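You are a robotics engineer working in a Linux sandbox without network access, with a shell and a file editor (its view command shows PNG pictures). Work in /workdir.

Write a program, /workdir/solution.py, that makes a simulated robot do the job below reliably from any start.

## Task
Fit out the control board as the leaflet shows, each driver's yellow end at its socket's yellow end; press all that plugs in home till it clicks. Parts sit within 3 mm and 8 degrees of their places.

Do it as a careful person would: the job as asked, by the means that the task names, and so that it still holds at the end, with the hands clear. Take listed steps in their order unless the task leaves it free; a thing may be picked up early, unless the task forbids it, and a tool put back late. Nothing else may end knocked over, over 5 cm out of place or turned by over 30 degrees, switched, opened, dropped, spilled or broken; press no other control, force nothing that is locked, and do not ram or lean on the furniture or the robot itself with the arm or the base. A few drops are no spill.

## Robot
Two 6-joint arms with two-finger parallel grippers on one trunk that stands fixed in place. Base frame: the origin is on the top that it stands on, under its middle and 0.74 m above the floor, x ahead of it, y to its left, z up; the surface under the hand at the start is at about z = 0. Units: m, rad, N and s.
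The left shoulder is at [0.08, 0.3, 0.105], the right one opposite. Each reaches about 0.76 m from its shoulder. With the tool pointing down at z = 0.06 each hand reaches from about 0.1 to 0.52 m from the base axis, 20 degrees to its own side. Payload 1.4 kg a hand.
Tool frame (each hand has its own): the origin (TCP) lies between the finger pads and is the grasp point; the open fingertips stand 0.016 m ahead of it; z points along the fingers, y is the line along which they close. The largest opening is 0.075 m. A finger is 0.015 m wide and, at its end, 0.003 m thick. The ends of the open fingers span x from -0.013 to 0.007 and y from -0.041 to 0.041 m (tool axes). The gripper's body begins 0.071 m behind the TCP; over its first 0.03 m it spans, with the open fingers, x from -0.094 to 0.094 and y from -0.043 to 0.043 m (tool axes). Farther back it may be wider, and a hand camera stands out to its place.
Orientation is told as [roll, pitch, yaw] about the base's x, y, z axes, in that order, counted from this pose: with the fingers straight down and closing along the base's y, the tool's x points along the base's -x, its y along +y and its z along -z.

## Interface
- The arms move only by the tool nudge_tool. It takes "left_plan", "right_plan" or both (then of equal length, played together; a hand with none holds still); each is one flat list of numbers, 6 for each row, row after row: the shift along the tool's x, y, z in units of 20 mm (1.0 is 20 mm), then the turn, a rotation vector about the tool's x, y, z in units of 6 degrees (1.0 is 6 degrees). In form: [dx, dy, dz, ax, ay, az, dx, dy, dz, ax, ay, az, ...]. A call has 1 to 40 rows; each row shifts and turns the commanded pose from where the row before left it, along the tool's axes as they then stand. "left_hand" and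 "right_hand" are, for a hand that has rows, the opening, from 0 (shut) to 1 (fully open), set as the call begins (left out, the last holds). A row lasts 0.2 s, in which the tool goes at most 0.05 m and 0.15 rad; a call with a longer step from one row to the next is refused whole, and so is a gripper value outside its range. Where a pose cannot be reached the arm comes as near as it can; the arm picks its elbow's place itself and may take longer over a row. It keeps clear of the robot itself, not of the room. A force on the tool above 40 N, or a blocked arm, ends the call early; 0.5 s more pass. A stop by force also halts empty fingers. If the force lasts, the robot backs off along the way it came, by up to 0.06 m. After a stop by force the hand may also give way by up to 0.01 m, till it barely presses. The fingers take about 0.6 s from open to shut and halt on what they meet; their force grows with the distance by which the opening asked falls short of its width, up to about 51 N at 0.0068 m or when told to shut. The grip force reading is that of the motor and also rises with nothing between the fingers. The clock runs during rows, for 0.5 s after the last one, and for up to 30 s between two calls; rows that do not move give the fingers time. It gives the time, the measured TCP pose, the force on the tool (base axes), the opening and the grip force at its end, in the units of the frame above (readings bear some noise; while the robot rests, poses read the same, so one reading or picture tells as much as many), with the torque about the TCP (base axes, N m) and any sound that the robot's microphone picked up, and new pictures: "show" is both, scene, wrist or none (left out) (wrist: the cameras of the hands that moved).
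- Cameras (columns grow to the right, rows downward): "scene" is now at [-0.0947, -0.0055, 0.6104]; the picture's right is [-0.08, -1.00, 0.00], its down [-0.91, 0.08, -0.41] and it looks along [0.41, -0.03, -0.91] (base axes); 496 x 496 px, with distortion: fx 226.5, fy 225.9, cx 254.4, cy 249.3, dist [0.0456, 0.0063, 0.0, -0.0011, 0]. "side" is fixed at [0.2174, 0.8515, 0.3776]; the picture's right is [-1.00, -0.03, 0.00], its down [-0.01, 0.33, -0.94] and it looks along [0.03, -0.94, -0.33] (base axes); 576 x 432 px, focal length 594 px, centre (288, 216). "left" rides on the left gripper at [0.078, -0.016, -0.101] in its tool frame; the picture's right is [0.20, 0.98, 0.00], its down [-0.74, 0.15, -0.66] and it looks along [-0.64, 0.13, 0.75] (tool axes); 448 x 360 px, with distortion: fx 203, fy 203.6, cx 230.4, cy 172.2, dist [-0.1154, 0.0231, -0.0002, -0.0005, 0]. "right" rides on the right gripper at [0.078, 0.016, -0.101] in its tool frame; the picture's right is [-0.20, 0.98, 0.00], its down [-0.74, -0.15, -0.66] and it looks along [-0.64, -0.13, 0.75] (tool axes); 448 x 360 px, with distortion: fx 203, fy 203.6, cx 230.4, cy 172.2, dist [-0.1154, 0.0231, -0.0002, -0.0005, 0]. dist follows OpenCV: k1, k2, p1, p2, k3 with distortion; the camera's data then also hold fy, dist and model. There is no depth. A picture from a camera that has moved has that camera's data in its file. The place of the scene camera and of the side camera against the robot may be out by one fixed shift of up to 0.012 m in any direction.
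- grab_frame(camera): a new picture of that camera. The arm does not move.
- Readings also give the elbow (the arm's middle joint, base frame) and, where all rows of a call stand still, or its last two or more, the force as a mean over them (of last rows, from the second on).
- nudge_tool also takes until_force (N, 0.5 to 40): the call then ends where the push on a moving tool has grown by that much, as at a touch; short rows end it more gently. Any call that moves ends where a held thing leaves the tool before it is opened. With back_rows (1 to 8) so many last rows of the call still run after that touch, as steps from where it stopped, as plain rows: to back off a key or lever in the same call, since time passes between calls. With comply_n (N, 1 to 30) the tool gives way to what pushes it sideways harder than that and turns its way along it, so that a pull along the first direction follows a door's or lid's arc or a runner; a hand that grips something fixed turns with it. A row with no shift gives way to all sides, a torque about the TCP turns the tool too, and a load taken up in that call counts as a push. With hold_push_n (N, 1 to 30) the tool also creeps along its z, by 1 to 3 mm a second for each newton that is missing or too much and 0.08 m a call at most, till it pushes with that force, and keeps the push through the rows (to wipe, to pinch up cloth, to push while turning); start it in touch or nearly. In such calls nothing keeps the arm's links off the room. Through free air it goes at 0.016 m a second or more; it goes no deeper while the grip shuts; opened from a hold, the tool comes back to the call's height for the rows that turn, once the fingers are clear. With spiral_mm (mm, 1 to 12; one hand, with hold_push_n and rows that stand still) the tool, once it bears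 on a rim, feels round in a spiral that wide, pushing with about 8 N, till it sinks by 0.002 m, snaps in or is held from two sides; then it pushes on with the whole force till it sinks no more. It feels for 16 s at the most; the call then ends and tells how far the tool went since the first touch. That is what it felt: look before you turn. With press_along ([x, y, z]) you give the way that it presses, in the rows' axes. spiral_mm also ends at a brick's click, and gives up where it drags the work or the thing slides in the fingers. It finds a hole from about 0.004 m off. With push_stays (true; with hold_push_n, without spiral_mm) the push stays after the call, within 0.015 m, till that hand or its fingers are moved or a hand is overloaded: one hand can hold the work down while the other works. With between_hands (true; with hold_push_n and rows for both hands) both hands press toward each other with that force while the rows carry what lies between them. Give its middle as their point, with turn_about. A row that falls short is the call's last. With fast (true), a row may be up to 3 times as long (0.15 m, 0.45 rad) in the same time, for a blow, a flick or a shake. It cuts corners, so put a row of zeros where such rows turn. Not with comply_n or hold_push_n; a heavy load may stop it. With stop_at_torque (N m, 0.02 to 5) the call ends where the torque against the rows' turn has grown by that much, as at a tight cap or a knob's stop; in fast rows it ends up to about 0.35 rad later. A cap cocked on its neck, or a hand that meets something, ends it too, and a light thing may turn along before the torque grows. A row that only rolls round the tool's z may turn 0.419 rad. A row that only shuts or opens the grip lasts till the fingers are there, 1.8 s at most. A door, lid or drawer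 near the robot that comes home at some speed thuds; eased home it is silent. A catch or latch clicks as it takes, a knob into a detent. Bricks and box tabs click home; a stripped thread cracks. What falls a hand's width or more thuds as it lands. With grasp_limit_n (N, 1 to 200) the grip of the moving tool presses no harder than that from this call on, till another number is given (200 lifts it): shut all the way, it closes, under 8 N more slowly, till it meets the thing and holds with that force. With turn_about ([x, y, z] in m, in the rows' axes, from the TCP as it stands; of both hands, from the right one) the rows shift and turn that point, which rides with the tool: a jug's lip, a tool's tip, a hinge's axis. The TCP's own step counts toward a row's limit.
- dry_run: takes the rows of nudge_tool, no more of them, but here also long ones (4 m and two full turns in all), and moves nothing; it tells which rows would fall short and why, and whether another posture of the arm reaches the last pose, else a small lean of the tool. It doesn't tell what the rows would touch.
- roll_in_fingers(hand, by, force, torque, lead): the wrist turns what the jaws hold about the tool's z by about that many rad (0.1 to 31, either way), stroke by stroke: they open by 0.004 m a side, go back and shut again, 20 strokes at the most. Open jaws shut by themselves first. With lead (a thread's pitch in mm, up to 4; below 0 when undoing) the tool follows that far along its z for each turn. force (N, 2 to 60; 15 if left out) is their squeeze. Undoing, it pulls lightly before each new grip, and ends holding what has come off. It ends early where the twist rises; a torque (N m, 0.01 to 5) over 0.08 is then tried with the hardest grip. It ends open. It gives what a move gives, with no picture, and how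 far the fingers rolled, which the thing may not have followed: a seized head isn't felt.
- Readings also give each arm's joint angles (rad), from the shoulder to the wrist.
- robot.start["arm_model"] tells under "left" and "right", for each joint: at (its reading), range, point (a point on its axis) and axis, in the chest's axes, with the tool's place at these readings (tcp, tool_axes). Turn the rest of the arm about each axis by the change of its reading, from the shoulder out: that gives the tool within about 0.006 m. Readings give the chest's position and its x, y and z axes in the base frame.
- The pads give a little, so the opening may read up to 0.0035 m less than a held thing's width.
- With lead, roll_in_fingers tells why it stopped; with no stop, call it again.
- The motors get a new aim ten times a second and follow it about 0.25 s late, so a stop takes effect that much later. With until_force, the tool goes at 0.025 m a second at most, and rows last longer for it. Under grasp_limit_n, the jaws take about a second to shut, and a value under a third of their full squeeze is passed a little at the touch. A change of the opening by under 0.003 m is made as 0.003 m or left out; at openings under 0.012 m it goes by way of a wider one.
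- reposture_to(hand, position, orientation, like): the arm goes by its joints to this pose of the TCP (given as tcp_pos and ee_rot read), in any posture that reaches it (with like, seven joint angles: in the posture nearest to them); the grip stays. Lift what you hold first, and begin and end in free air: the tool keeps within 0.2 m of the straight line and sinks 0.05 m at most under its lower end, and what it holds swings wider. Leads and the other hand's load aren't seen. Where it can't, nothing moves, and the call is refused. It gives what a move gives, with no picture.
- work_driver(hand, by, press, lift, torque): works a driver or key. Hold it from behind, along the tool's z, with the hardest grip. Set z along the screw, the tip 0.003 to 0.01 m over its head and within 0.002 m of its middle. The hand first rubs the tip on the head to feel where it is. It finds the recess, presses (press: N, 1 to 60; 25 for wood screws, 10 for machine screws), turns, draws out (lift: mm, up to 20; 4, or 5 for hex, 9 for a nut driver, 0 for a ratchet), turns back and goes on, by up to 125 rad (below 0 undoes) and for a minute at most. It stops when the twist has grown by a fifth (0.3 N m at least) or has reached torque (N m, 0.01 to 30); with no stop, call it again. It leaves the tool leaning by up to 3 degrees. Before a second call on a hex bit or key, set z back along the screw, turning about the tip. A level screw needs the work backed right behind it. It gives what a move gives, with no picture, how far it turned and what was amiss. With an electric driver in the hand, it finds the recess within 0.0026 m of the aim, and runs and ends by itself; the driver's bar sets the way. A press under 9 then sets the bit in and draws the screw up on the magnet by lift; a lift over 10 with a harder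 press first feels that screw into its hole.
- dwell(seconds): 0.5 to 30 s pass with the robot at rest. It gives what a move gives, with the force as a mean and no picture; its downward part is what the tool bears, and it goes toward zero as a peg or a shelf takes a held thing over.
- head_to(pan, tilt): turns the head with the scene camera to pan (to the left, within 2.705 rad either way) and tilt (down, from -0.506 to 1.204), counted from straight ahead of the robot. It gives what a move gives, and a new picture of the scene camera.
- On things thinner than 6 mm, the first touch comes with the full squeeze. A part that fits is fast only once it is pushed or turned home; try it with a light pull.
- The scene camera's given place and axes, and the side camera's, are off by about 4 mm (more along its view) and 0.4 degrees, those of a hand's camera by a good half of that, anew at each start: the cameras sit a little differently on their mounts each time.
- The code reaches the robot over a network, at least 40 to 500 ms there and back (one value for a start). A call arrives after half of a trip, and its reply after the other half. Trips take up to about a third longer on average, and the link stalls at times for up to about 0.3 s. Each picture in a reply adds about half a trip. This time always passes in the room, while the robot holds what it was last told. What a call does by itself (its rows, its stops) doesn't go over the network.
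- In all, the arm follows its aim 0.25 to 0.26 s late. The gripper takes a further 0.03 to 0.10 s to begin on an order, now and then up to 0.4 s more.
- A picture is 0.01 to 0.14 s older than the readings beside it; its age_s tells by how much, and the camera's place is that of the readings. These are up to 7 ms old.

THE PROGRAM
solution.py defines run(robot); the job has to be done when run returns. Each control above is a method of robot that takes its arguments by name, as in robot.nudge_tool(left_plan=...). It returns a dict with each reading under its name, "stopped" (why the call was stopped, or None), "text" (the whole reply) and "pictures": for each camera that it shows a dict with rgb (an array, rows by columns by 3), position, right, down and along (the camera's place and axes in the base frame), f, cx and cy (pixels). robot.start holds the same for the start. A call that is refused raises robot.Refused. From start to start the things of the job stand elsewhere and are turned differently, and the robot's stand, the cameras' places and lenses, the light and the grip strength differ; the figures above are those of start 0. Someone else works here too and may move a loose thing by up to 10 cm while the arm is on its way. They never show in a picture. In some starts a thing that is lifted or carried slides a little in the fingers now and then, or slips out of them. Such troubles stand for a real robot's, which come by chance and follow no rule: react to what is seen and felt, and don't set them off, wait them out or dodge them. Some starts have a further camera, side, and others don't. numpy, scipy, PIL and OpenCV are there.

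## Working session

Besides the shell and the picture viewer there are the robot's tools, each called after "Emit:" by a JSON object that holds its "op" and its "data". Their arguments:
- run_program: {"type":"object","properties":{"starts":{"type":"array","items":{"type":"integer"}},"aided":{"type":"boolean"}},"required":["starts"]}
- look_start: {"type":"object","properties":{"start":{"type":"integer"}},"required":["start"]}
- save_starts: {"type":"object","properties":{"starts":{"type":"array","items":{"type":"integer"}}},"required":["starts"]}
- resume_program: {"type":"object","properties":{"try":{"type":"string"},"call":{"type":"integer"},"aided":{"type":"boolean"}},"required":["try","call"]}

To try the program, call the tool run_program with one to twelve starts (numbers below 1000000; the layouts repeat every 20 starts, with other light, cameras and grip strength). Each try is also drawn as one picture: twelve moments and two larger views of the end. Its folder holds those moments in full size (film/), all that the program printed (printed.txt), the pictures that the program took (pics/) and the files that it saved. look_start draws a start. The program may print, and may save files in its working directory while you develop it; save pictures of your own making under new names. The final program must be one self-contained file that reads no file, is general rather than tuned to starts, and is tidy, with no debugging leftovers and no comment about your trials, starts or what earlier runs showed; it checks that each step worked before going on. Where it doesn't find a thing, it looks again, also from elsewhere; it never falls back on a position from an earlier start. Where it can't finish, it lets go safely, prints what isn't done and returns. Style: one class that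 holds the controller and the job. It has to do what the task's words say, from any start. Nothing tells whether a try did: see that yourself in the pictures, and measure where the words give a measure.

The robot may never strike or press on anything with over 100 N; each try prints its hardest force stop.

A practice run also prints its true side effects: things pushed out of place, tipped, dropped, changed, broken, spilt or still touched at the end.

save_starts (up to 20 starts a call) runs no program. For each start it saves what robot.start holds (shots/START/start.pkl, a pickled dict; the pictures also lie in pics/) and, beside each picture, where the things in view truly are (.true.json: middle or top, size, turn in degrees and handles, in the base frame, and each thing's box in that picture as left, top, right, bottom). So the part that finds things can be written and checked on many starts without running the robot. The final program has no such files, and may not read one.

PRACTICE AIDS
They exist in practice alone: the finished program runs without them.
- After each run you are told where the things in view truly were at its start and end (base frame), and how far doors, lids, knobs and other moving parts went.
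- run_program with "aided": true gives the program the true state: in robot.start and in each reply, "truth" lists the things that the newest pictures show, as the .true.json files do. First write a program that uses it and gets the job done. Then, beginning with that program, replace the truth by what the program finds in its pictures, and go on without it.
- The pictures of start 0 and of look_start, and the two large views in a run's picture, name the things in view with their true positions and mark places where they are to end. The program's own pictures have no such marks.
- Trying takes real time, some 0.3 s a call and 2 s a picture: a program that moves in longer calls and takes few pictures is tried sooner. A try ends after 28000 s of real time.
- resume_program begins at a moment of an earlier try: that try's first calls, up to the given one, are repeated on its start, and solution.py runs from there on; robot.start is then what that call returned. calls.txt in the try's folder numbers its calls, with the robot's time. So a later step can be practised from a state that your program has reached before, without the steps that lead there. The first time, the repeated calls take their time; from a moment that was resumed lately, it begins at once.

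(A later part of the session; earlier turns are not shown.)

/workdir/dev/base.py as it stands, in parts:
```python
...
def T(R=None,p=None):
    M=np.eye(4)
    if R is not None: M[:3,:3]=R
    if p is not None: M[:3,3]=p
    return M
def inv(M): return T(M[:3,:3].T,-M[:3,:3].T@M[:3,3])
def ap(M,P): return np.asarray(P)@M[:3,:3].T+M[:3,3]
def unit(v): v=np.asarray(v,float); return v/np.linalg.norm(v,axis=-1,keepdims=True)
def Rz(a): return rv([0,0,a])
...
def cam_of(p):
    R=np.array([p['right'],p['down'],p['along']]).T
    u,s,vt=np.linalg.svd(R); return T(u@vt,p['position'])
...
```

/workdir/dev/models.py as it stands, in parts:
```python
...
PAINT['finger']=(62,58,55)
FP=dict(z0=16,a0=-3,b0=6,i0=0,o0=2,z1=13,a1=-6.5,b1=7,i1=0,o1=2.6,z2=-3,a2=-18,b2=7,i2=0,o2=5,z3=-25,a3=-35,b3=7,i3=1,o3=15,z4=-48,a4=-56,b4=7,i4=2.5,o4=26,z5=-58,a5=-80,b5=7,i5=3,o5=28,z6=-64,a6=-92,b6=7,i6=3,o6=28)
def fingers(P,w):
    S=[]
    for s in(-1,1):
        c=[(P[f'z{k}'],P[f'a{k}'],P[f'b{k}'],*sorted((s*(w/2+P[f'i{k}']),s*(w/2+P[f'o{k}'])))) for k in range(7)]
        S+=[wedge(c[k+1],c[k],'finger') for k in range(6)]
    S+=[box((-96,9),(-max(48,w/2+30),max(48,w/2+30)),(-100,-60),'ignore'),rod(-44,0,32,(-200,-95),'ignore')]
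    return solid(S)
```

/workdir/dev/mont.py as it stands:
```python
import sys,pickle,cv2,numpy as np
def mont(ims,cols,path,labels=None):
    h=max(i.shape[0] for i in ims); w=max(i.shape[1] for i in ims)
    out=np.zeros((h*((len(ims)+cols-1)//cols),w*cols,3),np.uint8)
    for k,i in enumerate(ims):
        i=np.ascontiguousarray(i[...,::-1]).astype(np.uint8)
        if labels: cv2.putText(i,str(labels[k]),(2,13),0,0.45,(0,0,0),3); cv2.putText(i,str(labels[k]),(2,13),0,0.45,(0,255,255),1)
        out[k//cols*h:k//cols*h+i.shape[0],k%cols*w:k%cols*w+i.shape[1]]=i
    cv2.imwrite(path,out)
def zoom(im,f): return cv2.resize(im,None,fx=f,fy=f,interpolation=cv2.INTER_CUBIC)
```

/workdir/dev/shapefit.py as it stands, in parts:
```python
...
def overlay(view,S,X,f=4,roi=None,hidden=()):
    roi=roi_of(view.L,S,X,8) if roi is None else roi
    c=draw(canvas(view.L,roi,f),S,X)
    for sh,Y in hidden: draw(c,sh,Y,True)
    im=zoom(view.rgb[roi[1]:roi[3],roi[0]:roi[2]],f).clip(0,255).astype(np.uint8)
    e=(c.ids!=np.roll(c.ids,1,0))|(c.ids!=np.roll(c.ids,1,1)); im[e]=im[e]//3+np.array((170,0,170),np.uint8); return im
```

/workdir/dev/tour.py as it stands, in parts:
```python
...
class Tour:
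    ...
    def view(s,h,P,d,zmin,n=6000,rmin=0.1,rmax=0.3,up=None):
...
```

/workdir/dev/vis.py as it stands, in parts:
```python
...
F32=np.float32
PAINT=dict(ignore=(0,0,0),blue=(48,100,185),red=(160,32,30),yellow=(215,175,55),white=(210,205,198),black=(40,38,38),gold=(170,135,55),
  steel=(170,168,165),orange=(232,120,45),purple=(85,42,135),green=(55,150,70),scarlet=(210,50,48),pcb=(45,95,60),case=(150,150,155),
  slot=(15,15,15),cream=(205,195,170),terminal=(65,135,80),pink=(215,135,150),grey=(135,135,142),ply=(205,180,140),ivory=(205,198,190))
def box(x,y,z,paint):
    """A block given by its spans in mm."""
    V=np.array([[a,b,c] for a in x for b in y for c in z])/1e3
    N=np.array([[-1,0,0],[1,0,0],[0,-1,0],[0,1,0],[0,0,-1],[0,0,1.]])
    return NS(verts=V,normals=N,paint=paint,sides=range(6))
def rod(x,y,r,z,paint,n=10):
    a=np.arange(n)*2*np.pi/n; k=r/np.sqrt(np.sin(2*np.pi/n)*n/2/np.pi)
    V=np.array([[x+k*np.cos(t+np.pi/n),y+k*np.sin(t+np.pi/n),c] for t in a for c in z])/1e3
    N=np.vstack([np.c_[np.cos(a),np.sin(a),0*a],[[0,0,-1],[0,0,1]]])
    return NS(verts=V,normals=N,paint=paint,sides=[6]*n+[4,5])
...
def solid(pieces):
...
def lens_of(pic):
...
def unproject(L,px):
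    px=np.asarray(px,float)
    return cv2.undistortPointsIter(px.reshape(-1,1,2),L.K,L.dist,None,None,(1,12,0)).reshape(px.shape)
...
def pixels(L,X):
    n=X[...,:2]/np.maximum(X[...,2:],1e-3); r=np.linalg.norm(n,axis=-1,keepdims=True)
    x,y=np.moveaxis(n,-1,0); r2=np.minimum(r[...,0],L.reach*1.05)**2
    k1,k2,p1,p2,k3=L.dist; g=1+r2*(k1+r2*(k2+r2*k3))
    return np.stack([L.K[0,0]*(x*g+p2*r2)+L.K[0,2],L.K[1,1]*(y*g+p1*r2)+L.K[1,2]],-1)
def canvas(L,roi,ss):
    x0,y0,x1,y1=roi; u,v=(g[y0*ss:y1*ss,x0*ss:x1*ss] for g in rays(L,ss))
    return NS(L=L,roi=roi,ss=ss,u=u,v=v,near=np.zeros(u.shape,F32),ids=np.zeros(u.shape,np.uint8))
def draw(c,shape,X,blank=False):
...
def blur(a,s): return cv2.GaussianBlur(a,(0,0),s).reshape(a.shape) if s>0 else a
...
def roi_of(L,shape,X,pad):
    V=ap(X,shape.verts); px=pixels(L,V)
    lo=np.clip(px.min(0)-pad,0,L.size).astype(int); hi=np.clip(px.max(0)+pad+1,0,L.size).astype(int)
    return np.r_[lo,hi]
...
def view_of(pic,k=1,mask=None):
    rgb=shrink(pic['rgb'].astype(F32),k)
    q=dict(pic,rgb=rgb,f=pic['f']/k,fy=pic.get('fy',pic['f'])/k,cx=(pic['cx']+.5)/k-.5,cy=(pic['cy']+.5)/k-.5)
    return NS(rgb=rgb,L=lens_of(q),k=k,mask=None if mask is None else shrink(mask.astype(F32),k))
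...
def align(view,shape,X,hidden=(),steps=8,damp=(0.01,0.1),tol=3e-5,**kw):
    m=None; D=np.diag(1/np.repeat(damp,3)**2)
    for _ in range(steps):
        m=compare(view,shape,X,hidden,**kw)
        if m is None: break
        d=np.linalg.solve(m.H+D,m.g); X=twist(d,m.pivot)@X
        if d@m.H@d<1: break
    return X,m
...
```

View /workdir/v/a.png

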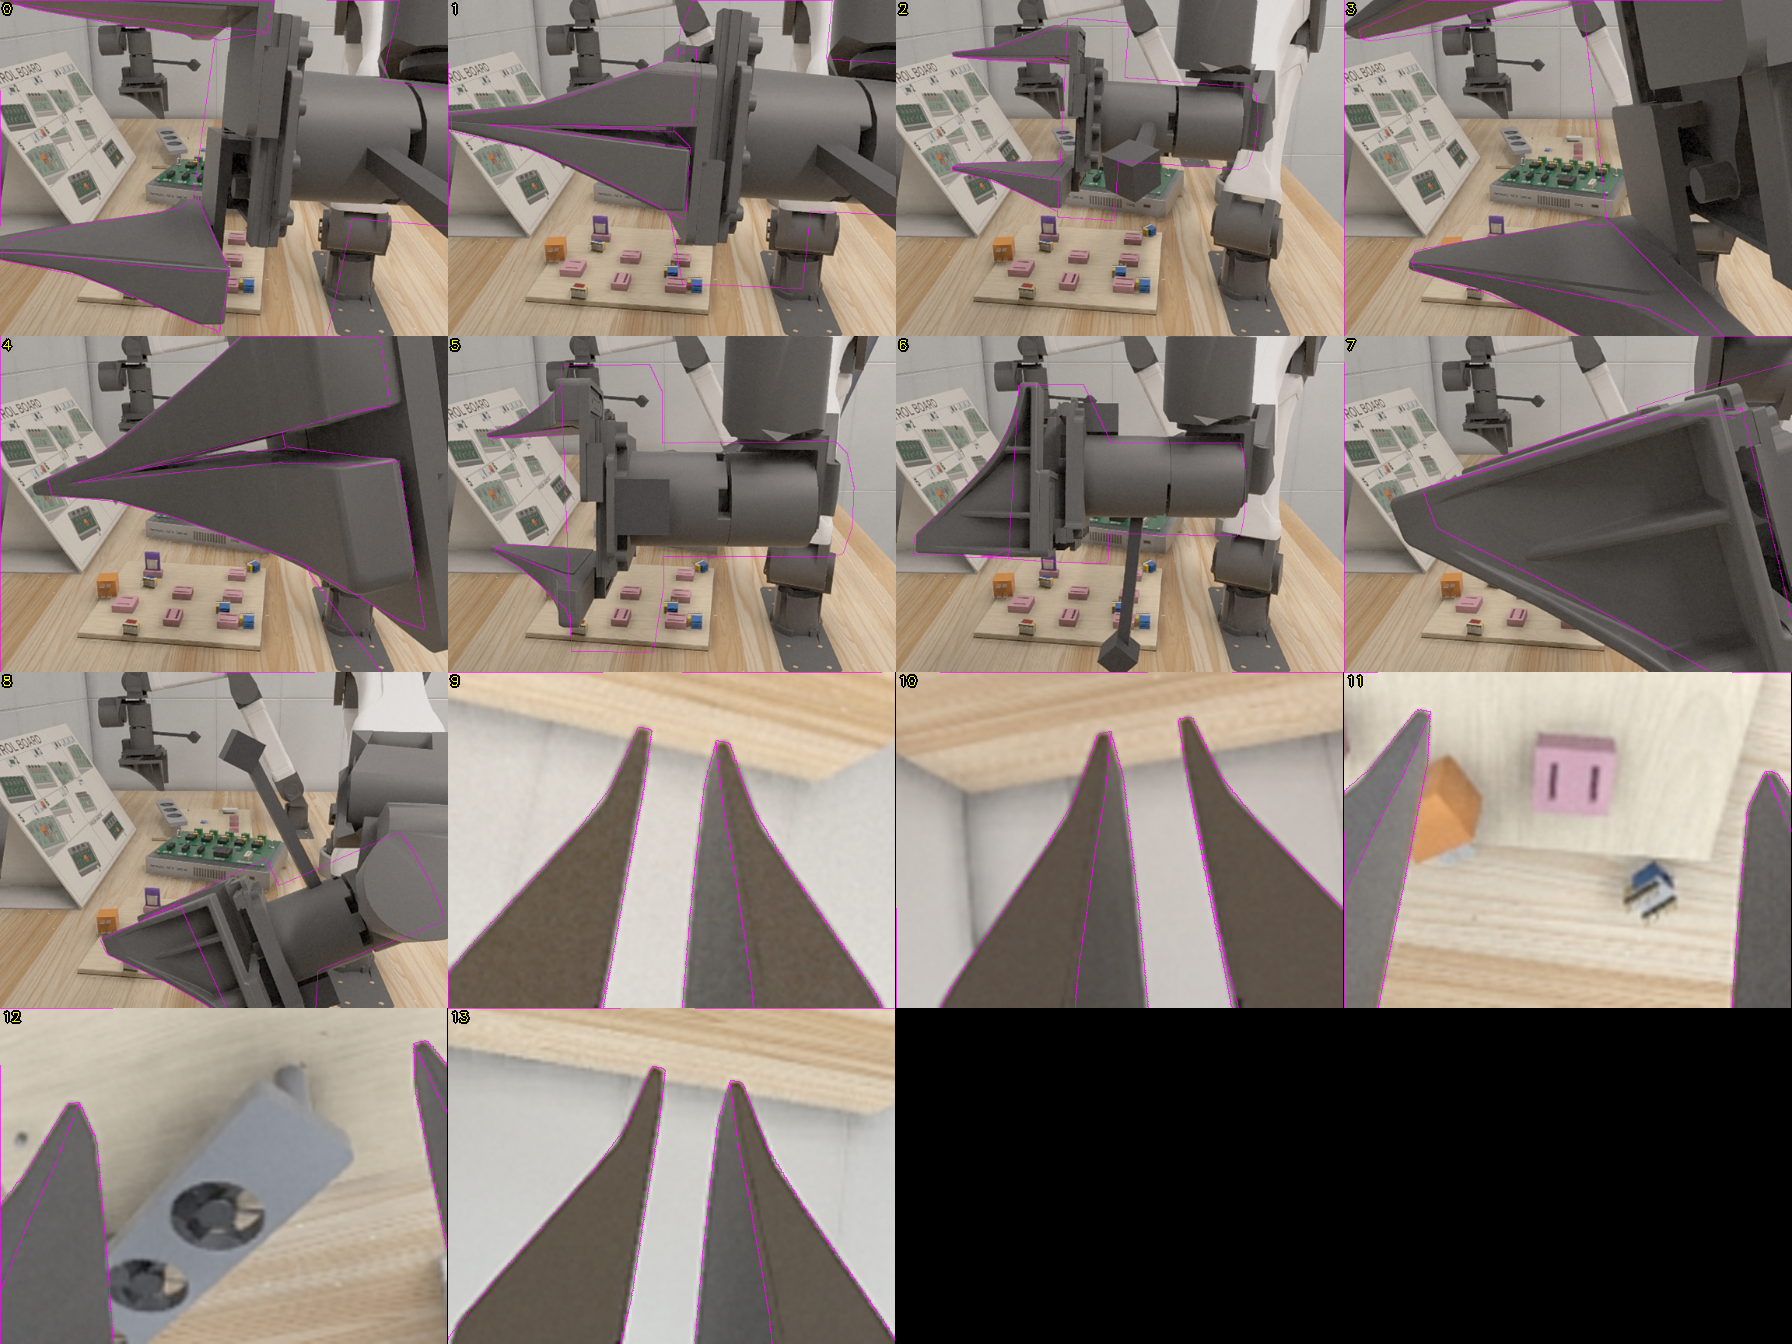

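```bash
cd /workdir/dev
python3 - <<'EOF'
s=open('models.py').read()
a=s.index('FP=dict('); b=s.index('def fingers')
s=s[:a]+"FP=dict(z0=15.2,a0=-3.4,b0=6.5,i0=0,o0=2.5,z1=13.7,a1=-5.3,b1=6.9,i1=-.1,o1=2.8,z2=-7.5,a2=-24.2,b2=6.8,i2=.3,o2=6.4,z3=-22.3,a3=-37.4,b3=7.1,i3=1.3,o3=11.1,z4=-47.3,a4=-59.6,b4=7.1,i4=2.7,o4=21.8,z5=-57.3,a5=-81,b5=6,i5=3.5,o5=27.1,z6=-64,a6=-92,b6=7,i6=3.5,o6=28)\n"+s[b:]
s+='''
DP=dict(pw=15.2,pl=20.3,pz0=2.5,pz1=4.1,hw=2.5,hl=20.3,pin=6,pt=.64,sw=13,sy0=-10,sy1=4,sz=16,base=3,ft=1.3,yw=14,yy0=5.3,yy1=10,yz=10)
def driver(P,col='blue'):
    p=NS(**P); A=around
    S=[box(A(0,p.pw),A(0,p.pl),(p.pz0,p.pz1),'white'),box(A(0,p.sw-2*p.ft),(p.sy0,p.sy1),(p.pz1,p.pz1+p.base),col),box(A(0,p.yw),(p.yy0,p.yy1),(p.pz1,p.yz),'yellow')]
    S+=[box(A(k*(p.sw-p.ft)/4,p.ft),(p.sy0,p.sy1),(p.pz1,p.sz),col) for k in range(-2,3)]
    for s in(-1,1):
        S+=[box(A(s*6.35,p.hw),A(0,p.hl),(0,p.pz0),'black')]+[box(A(s*6.35,p.pt),A((k-3.5)*2.54,p.pt),(-p.pin,0),'gold') for k in range(8)]
    return solid(S)
UP=dict(w=4,l=18.5,z=10.5,cw=5,cl=19,cz=12.5,by=4.65,bl=5.2,bt=.8,pin=7)
def fuse(P,col='blue'):
    p=NS(**P); A=around
    return solid([box(A(0,p.w),A(0,p.l),(0,p.z),col),box(A(0,p.cw),A(0,p.cl),(p.z,p.cz),col)]+[box(A(0,p.bt),A(s*p.by,p.bl),(-p.pin,0),'steel') for s in(-1,1)])
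RP=dict(w=28,l=28,z=25,bx=8,by=4.3,bl=6.3,bt=.8,pin=9)
def relay(P,col='orange'):
    p=NS(**P); A=around
    return solid([box(A(0,p.w),A(0,p.l),(0,p.z),col)]+[box(A(t*p.bx,p.bt),A(s*p.by,p.bl),(-p.pin,0),'steel') for s in(-1,1) for t in(-1,1)])
AP=dict(t=1.6,l=25,z=22,hw=6,hl=25,hz=32,sw=4,sl=17,s0=3,s1=19,el=21,pin=6)
def radio(P,col='purple'):
    p=NS(**P); A=around
    return solid([box(A(0,p.t),A(0,p.l),(0,p.z),col),box(A(0,p.hw),A(0,p.hl),(p.z,p.hz),col),box(A(0,p.sw),A(0,p.sl),(p.s0,p.s1),'steel'),box(A(0,p.t),A(0,p.el),(-p.pin,0),'gold')])
SP=dict(w=18,t=9,z=40,pw=12,pt=4.5,pin=12)
def stick(P,col='ivory'):
    p=NS(**P); A=around
    return solid([box(A(0,p.w),A(0,p.t),(0,p.z),col),box(A(0,p.pw),A(0,p.pt),(-p.pin,0),'steel')])
GP=dict(l=220,w=46,z0=30,z1=40,fp=52,fr=19,lx=102,lr=5.5)
def bridge(P,col='grey'):
    p=NS(**P); A=around
    return solid([box(A(0,p.l),A(0,p.w),(p.z0,p.z1),col)]+[rod(k*p.fp,0,p.fr,(p.z0-.02,p.z1+.02),'black',16) for k in(-1,0,1)]+[rod(s*p.lx,0,p.lr,(0,p.z0),col) for s in(-1,1)])
'''
open('models.py','w').write(s)
EOF
cat >> vis.py <<'EOF'
def facing(d):
    """A rotation whose z axis is d."""
    d=unit(d); x=unit(np.cross([0,1,0] if abs(d[1])<0.9 else [1,0,0],d))
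    return np.stack([x,np.cross(d,x),d],-1)
def middle(shape): return (shape.verts.min(0)+shape.verts.max(0))/2
def likeness(rgb,colour):
    """How unlike each pixel is to a paint under any shade."""
    c=np.array(colour,F32); n=np.linalg.norm(c); shade=np.clip(rgb@c/n**2,0.5,1.25) if n>90 else np.clip(rgb@c/n**2,0,1.6)
    d=rgb-shade[...,None]*c; g=d.mean(-1)
    return (((d-g[...,None])**2).sum(-1)/(7+0.07*n*shade)**2+(g/22)**2+((shade-0.9)/0.4)**2*(n>90)).astype(F32)
def evidence(rgb,paints,backs):
    sat=lambda d: np.log1p(d/2).clip(0,2.5)
    back=np.min([likeness(rgb,b) for b in backs],0)
    return np.stack([sat(back)-sat(likeness(rgb,PAINT[p])) for p in paints],-1)
def stencils(shape,n=28,count=160):
    if not hasattr(shape,'stencils'):
        names=sorted({k[0] for k in shape.keys[2:]}); c0=middle(shape); span=2.15*np.linalg.norm(shape.verts-c0,axis=1).max()
        L=lens_of(dict(f=n*0.2/span,cx=n/2-.5,cy=n/2-.5,rgb=np.zeros((n,n,3))))
        hot=np.array([[k[0]==m for m in names] for k in shape.keys],F32)
        k=np.arange(count); z=1-(2*k+1)/count; a=k*2.399963; dirs=np.c_[np.sqrt(1-z*z)*np.cos(a),np.sqrt(1-z*z)*np.sin(a),z]
        Rs=np.array([facing(d).T for d in dirs]); out=[]
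        for R in Rs:
            ids=draw(canvas(L,np.array([0,0,n,n]),2),shape,T(R,[0,0,0.2]-R@c0)).ids
            out.append(hot[ids].reshape(n,2,n,2,-1).mean((1,3)))
        shape.stencils=NS(names=names,n=n,span=span,Rs=Rs,masks=np.array(out).reshape(count,-1),hot=hot)
    return shape.stencils
def guesses(view,shape,spot,backs,up=None,keep=5,turns=24,shift=4):
    """Likely poses of a shape whose middle is near the camera point spot."""
    st=stencils(shape); n=st.n; step=st.span/n; m=n+2*shift; F=facing(spot)
    g=(np.arange(m)-m/2+.5)*step; plane=np.stack([*np.meshgrid(g,g),np.zeros((m,m))],-1)
    px=pixels(view.L,spot+np.stack([plane@(F@Rz(k*2*np.pi/turns)).T for k in range(turns)])).astype(F32)
    lo=np.clip(px.min((0,1,2)).astype(int)-2,0,np.array(view.L.size)-4); hi=np.clip(px.max((0,1,2)).astype(int)+3,lo+4,view.L.size); win=np.s_[lo[1]:hi[1],lo[0]:hi[0]]
    ev=evidence(view.rgb[win],st.names,backs)
    if view.mask is not None: ev*=1-view.mask[win][...,None]
    ev=blur(ev,0.5*step*view.L.K[0,0]/np.linalg.norm(spot)); px=(px-lo).astype(F32).reshape(-1,m,2)
    pat=np.stack([cv2.remap(ev[...,k].copy(),px,None,cv2.INTER_LINEAR) for k in range(ev.shape[-1])],-1).reshape(turns,m,m,-1)
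    offs=[(i,j) for i in range(0,2*shift+1,2) for j in range(0,2*shift+1,2)]
    sc=np.stack([pat[:,j:j+n,i:i+n].reshape(turns,-1)@st.masks.T for i,j in offs]); where=sc.argmax(0); sc=sc.max(0)
    R=np.array([F@Rz(k*2*np.pi/turns) for k in range(turns)])[:,None]@st.Rs[None]
    if up is not None: sc=sc+0.12*abs(sc.max())*(abs(up@R).max(-1)>0.97)
    R=R.reshape(-1,3,3); sc=sc.ravel(); where=where.ravel(); out=[]
    for _ in range(keep):
        k=sc.argmax(); i,j=offs[where[k]]; c=spot+F@Rz(k//len(st.Rs)*2*np.pi/turns)@[(i-shift)*step,(j-shift)*step,0]
        out.append(T(R[k],c-R[k]@middle(shape)))
        for Y in getattr(shape,'twins',[np.eye(3)]): sc[np.einsum('nij,ij->n',R,R[k]@Y)>1+2*np.cos(0.6)]=-1e9
    return out
def merit(view,shape,X,backs,hidden=()):
    """Evidence, in square mm, that the shape is seen at this pose."""
    st=stencils(shape); roi=roi_of(view.L,shape,X,2)
    if (roi[2:]-roi[:2]).min()<4: return 0.
    c=draw(canvas(view.L,roi,2),shape,X)
    for sh,Y in hidden: draw(c,sh,Y,True)
    win=np.s_[roi[1]:roi[3],roi[0]:roi[2]]; ev=evidence(view.rgb[win],st.names,backs)
    if view.mask is not None: ev*=1-view.mask[win][...,None]
    return float((st.hot[c.ids].reshape(ev.shape[0],2,ev.shape[1],2,-1).mean((1,3))*ev).sum())
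EOF
cat > fitp.py <<'EOF'
from shapefit import *
from models import *
import json
L=pickle.load(open('../runs/004_start0/log.pkl','rb')); masks=pickle.load(open('masks.pkl','rb'))
tr=json.load(open('../shots/0/pics/000_scene.true.json'))['things']
names=[t for t in tr if t['name'] not in('control board','leaflet')]
idx=list(range(18,32))+list(range(53,61))
order=[t for t in names if t['centre'][1]>0 and t['name']!='parts board']+[t for t in names if t['centre'][1]<0 and t['name'] not in('parts board','fan bridge')]
kinds=[('driver','blue')]*4+[('driver','red'),('relay','orange'),('radio','purple'),('fuse','scarlet'),('fuse','blue'),('fuse','green'),('stick','ivory')]
PS=dict(driver=DP,relay=RP,radio=AP,fuse=UP,stick=SP)
shapes={k:globals()[k[0]](PS[k[0]],k[1]) for k in set(kinds)}
out=[];ims=[]
for n,i in enumerate(idx):
    h=L[i][1]; p=L[i][2]['pictures'][h]; v=view_of(p,1,masks[h]); S=shapes[kinds[n//2]]; C=cam_of(p)
    c=ap(inv(C),np.array(order[n//2]['centre'])+[0,0,.007]); u=pixels(v.L,c); d=likeness(v.rgb,PAINT[kinds[n//2][1]])<4
    if kinds[n//2][0]!='stick':
        k,lab,st,cen=cv2.connectedComponentsWithStats(d.astype(np.uint8)); ok=[j for j in range(1,k) if st[j,4]>50]; j=min(ok,key=lambda j:np.linalg.norm(cen[j]-u)); u=cen[j]
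    c=unit(np.r_[unproject(v.L,u),1])*np.linalg.norm(c)
    backs=[np.median(v.rgb[max(0,int(u[1])-40):int(u[1])+40,max(0,int(u[0])-40):int(u[0])+40].reshape(-1,3),0),PAINT['pink']]
    t=time.time(); G=guesses(v,S,c,backs,C[2,:3],shift=6); t1=time.time(); res=[]
    for X in G:
        X,m=align(v,S,X,soft=1,stiff=20,local=0,steps=5); X,m=align(v,S,X,stiff=3,steps=8); res.append((merit(v,S,X,backs),m.cost,X))
    print(i,'%.2f %.2f'%(t1-t,time.time()-t1),[(round(a),round(b,2)) for a,b,_ in res]); X=max(res,key=lambda r:r[0]*(2-r[1]))[2]
    out.append((i,kinds[n//2],X)); u=pixels(v.L,ap(X,middle(S))).astype(int); u=np.clip(u,37,[448-37,360-37]); ims.append(overlay(v,S,X,4,np.r_[u-37,u+37]))
pickle.dump(out,open('pposes.pkl','wb')); mont(ims,6,'../v/a.png',idx)
EOF
python3 fitp.py
```

```text
18 0.24 0.29 [(406, 2.54), (733, 1.3), (630, 1.45), (431, 2.23), (468, 2.41)]
19 0.02 0.19 [(735, 1.28), (684, 1.26), (639, 1.52), (759, 1.5), (426, 2.4)]
20 0.02 0.17 [(627, 1.64), (571, 1.2), (490, 2.13), (445, 2.59), (683, 1.3)]
21 0.02 0.21 [(548, 1.4), (329, 2.11), (274, 1.97), (270, 2.15), (71, 2.2)]
22 0.02 0.17 [(634, 1.36), (645, 1.4), (523, 2.1), (435, 2.41), (415, 1.74)]
23 0.03 0.22 [(1077, 1.39), (869, 1.38), (711, 1.85), (1069, 1.37), (1094, 1.45)]
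24 0.02 0.18 [(726, 1.31), (796, 1.25), (689, 1.9), (668, 1.61), (488, 1.41)]
25 0.02 0.22 [(1064, 1.5), (949, 1.73), (884, 1.87), (1052, 1.64), (755, 1.87)]
26 0.24 0.21 [(605, 1.34), (544, 1.75), (483, 1.37), (462, 1.66), (502, 1.85)]
27 0.02 0.22 [(1001, 1.19), (728, 1.95), (1009, 1.18), (394, 1.96), (424, 2.51)]
28 0.08 0.14 [(2294, 0.73), (1969, 0.67), (2068, 0.67), (2277, 0.76), (2049, 0.69)]
29 0.01 0.22 [(3208, 0.61), (3191, 0.65), (3210, 0.61), (3192, 0.65), (2813, 0.48)]
30 0.08 0.12 [(598, 0.71), (614, 0.64), (476, 1.07), (224, 1.37), (334, 1.46)]
31 0.02 0.13 [(394, 1.0), (258, 1.54), (212, 1.53), (183, 1.56), (158, 1.44)]
53 0.08 0.09 [(981, 0.69), (981, 0.69), (984, 0.71), (980, 0.69), (980, 0.88)]
54 0.01 0.07 [(666, 0.75), (654, 1.14), (652, 1.14), (666, 0.75), (547, 0.76)]
55 0.07 0.05 [(207, 0.98), (208, 0.96), (204, 1.56), (202, 1.59), (199, 1.51)]
56 0.01 0.05 [(213, 0.88), (213, 0.88), (198, 1.45), (196, 1.46), (200, 1.57)]
57 0.07 0.10 [(595, 0.86), (594, 0.86), (595, 0.89), (592, 0.88), (598, 0.92)]
58 0.01 0.09 [(838, 0.76), (839, 0.75), (810, 1.18), (811, 1.22), (800, 1.32)]
59 0.06 0.18 [(960, 0.36), (831, 0.63), (832, 0.63), (960, 0.36), (964, 0.39)]
60 0.02 0.17 [(1133, 0.27), (975, 0.53), (958, 0.41), (1069, 0.31), (970, 0.36)]
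```

View /workdir/v/a.png

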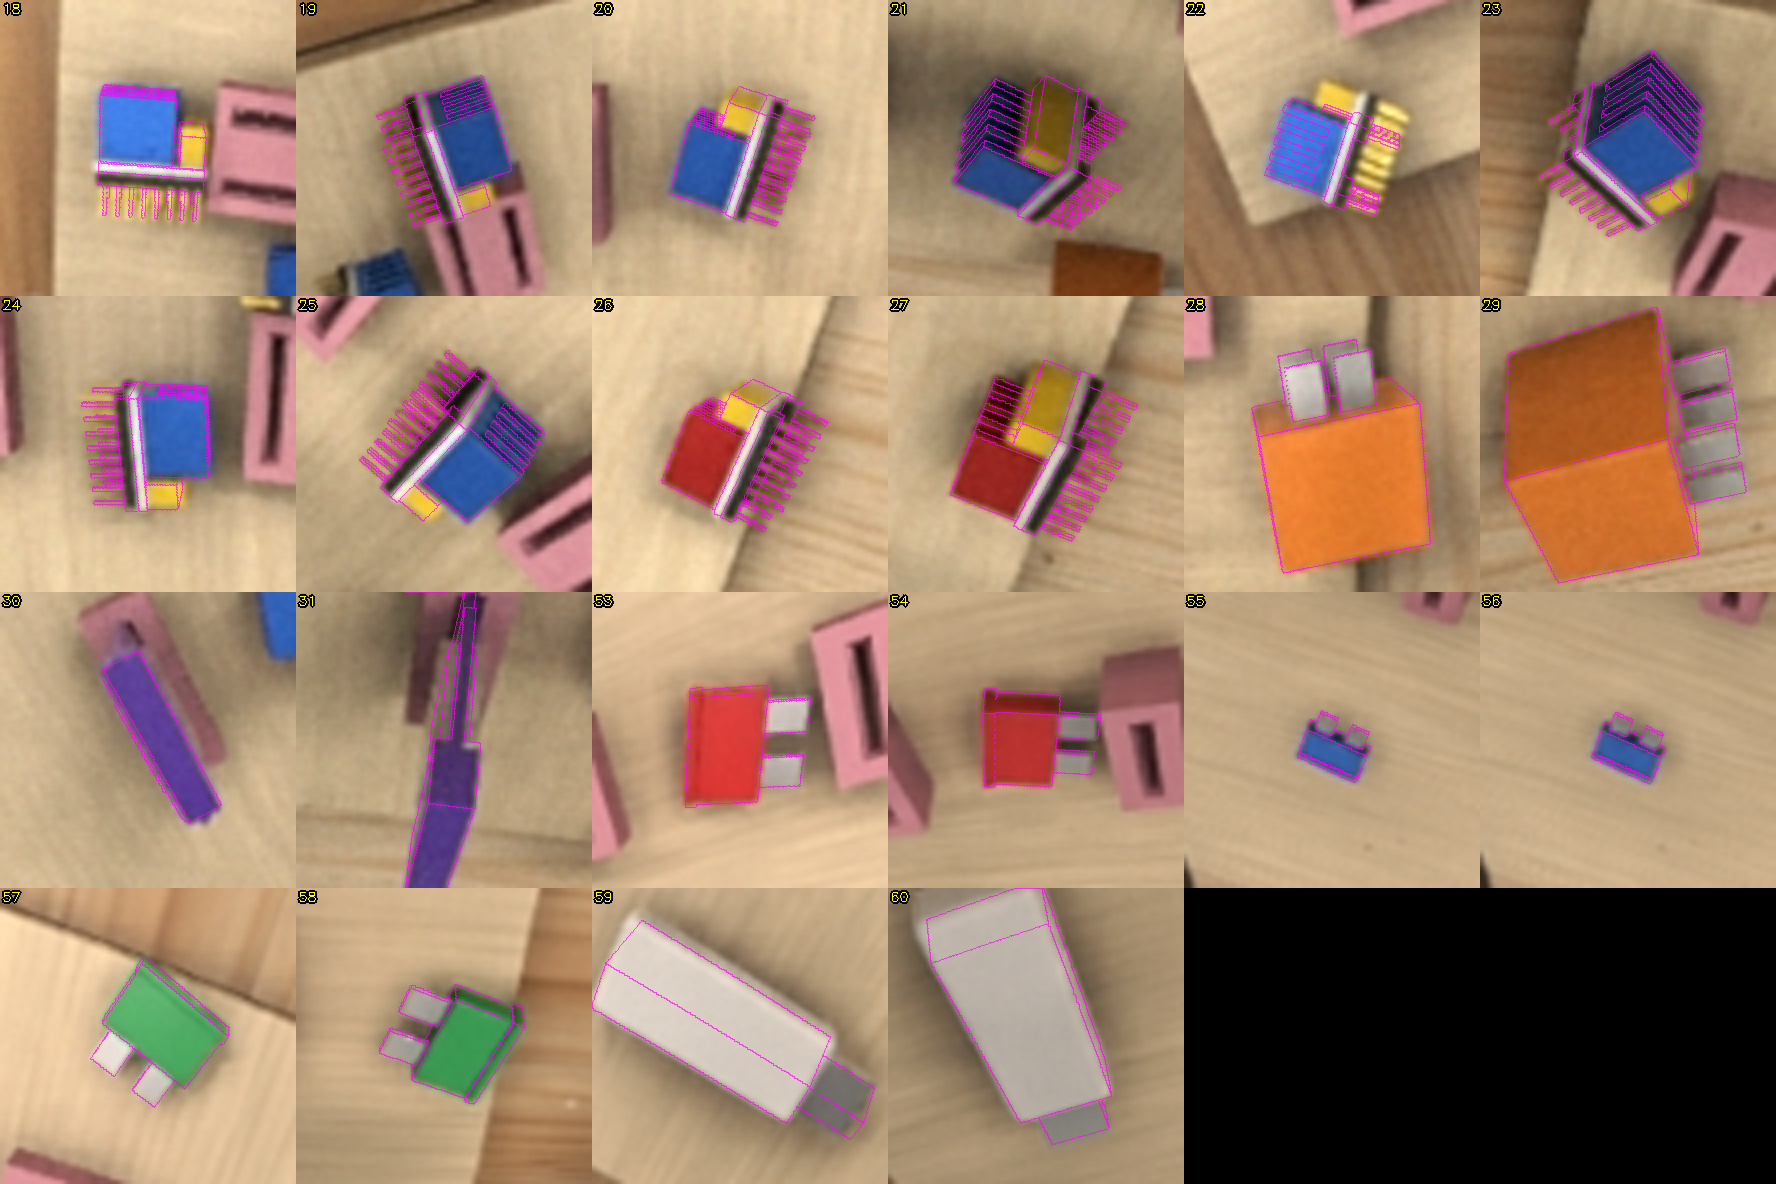

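```bash
cd /workdir && ls -la . dev runs && wc -l dev/*.py
```

```text
.:
total 40
drwxr-xr-x  8 agent agent 4096 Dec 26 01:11 .
drwxr-xr-x 22 root  root  4096 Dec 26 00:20 ..
drwxr-xr-x  3 agent agent 4096 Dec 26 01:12 dev
drwxr-xr-x  2 agent agent 4096 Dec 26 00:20 pics
drwxr-xr-x  8 agent agent 4096 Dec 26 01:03 runs
drwxr-xr-x 22 agent agent 4096 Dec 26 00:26 shots
-rw-r--r--  1 agent agent 1652 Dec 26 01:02 solution.py
drwxr-xr-x  3 agent agent 4096 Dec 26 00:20 start0
drwxr-xr-x  2 agent agent 4096 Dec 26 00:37 v

dev:
total 52468
drwxr-xr-x 3 agent agent     4096 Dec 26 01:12 .
drwxr-xr-x 8 agent agent     4096 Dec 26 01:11 ..
drwxr-xr-x 2 agent agent     4096 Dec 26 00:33 __pycache__
-rw-r--r-- 1 agent agent      852 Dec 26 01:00 armerr.py
-rw-r--r-- 1 agent agent     1424 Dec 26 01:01 armerr2.py
-rw-r--r-- 1 agent agent     3291 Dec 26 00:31 base.py
-rw-r--r-- 1 agent agent     5198 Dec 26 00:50 bfit.pkl
-rw-r--r-- 1 agent agent     5214 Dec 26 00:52 bfit2.pkl
-rw-r--r-- 1 agent agent     5350 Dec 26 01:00 bfit4.pkl
-rw-r--r-- 1 agent agent     3848 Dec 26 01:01 bposes.pkl
-rw-r--r-- 1 agent agent 37743752 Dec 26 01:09 ffit.pkl
-rw-r--r-- 1 agent agent     2335 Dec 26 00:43 fitb.py
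-rw-r--r-- 1 agent agent     1350 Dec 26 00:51 fitb2.py
-rw-r--r-- 1 agent agent      500 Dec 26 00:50 fitb3.py
-rw-r--r-- 1 agent agent      957 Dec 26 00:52 fitb4.py
-rw-r--r-- 1 agent agent      754 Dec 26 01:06 fitf.py
-rw-r--r-- 1 agent agent     3140 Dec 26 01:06 fitf2.py
-rw-r--r-- 1 agent agent     2007 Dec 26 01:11 fitp.py
-rw-r--r-- 1 agent agent 15526282 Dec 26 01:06 fobs.pkl
-rw-r--r-- 1 agent agent   322789 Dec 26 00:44 masks.pkl
-rw-r--r-- 1 agent agent     5689 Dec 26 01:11 models.py
-rw-r--r-- 1 agent agent      612 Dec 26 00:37 mont.py
-rw-r--r-- 1 agent agent     3879 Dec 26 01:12 pposes.pkl
-rw-r--r-- 1 agent agent      956 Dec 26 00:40 rect.py
-rw-r--r-- 1 agent agent     1802 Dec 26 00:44 shapefit.py
-rw-r--r-- 1 agent agent      577 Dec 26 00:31 t1.py
-rw-r--r-- 1 agent agent     2742 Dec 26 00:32 tour.py
-rw-r--r-- 1 agent agent    15335 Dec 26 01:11 vis.py

runs:
total 32
drwxr-xr-x 8 agent agent 4096 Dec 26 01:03 .
drwxr-xr-x 8 agent agent 4096 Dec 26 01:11 ..
drwxr-xr-x 3 agent agent 4096 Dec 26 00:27 002_start1
drwxr-xr-x 4 agent agent 4096 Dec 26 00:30 003_start0
drwxr-xr-x 4 agent agent 4096 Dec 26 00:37 004_start0
drwxr-xr-x 4 agent agent 4096 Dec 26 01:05 005_start0
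drwxr-xr-x 4 agent agent 4096 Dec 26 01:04 005_start2
drwxr-xr-x 4 agent agent 4096 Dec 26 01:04 005_start4
   12 dev/armerr.py
   22 dev/armerr2.py
   69 dev/base.py
   38 dev/fitb.py
   19 dev/fitb2.py
   10 dev/fitb3.py
   14 dev/fitb4.py
   15 dev/fitf.py
   40 dev/fitf2.py
   25 dev/fitp.py
   69 dev/models.py
   10 dev/mont.py
   15 dev/rect.py
   30 dev/shapefit.py
   12 dev/t1.py
   44 dev/tour.py
  250 dev/vis.py
  694 total
```

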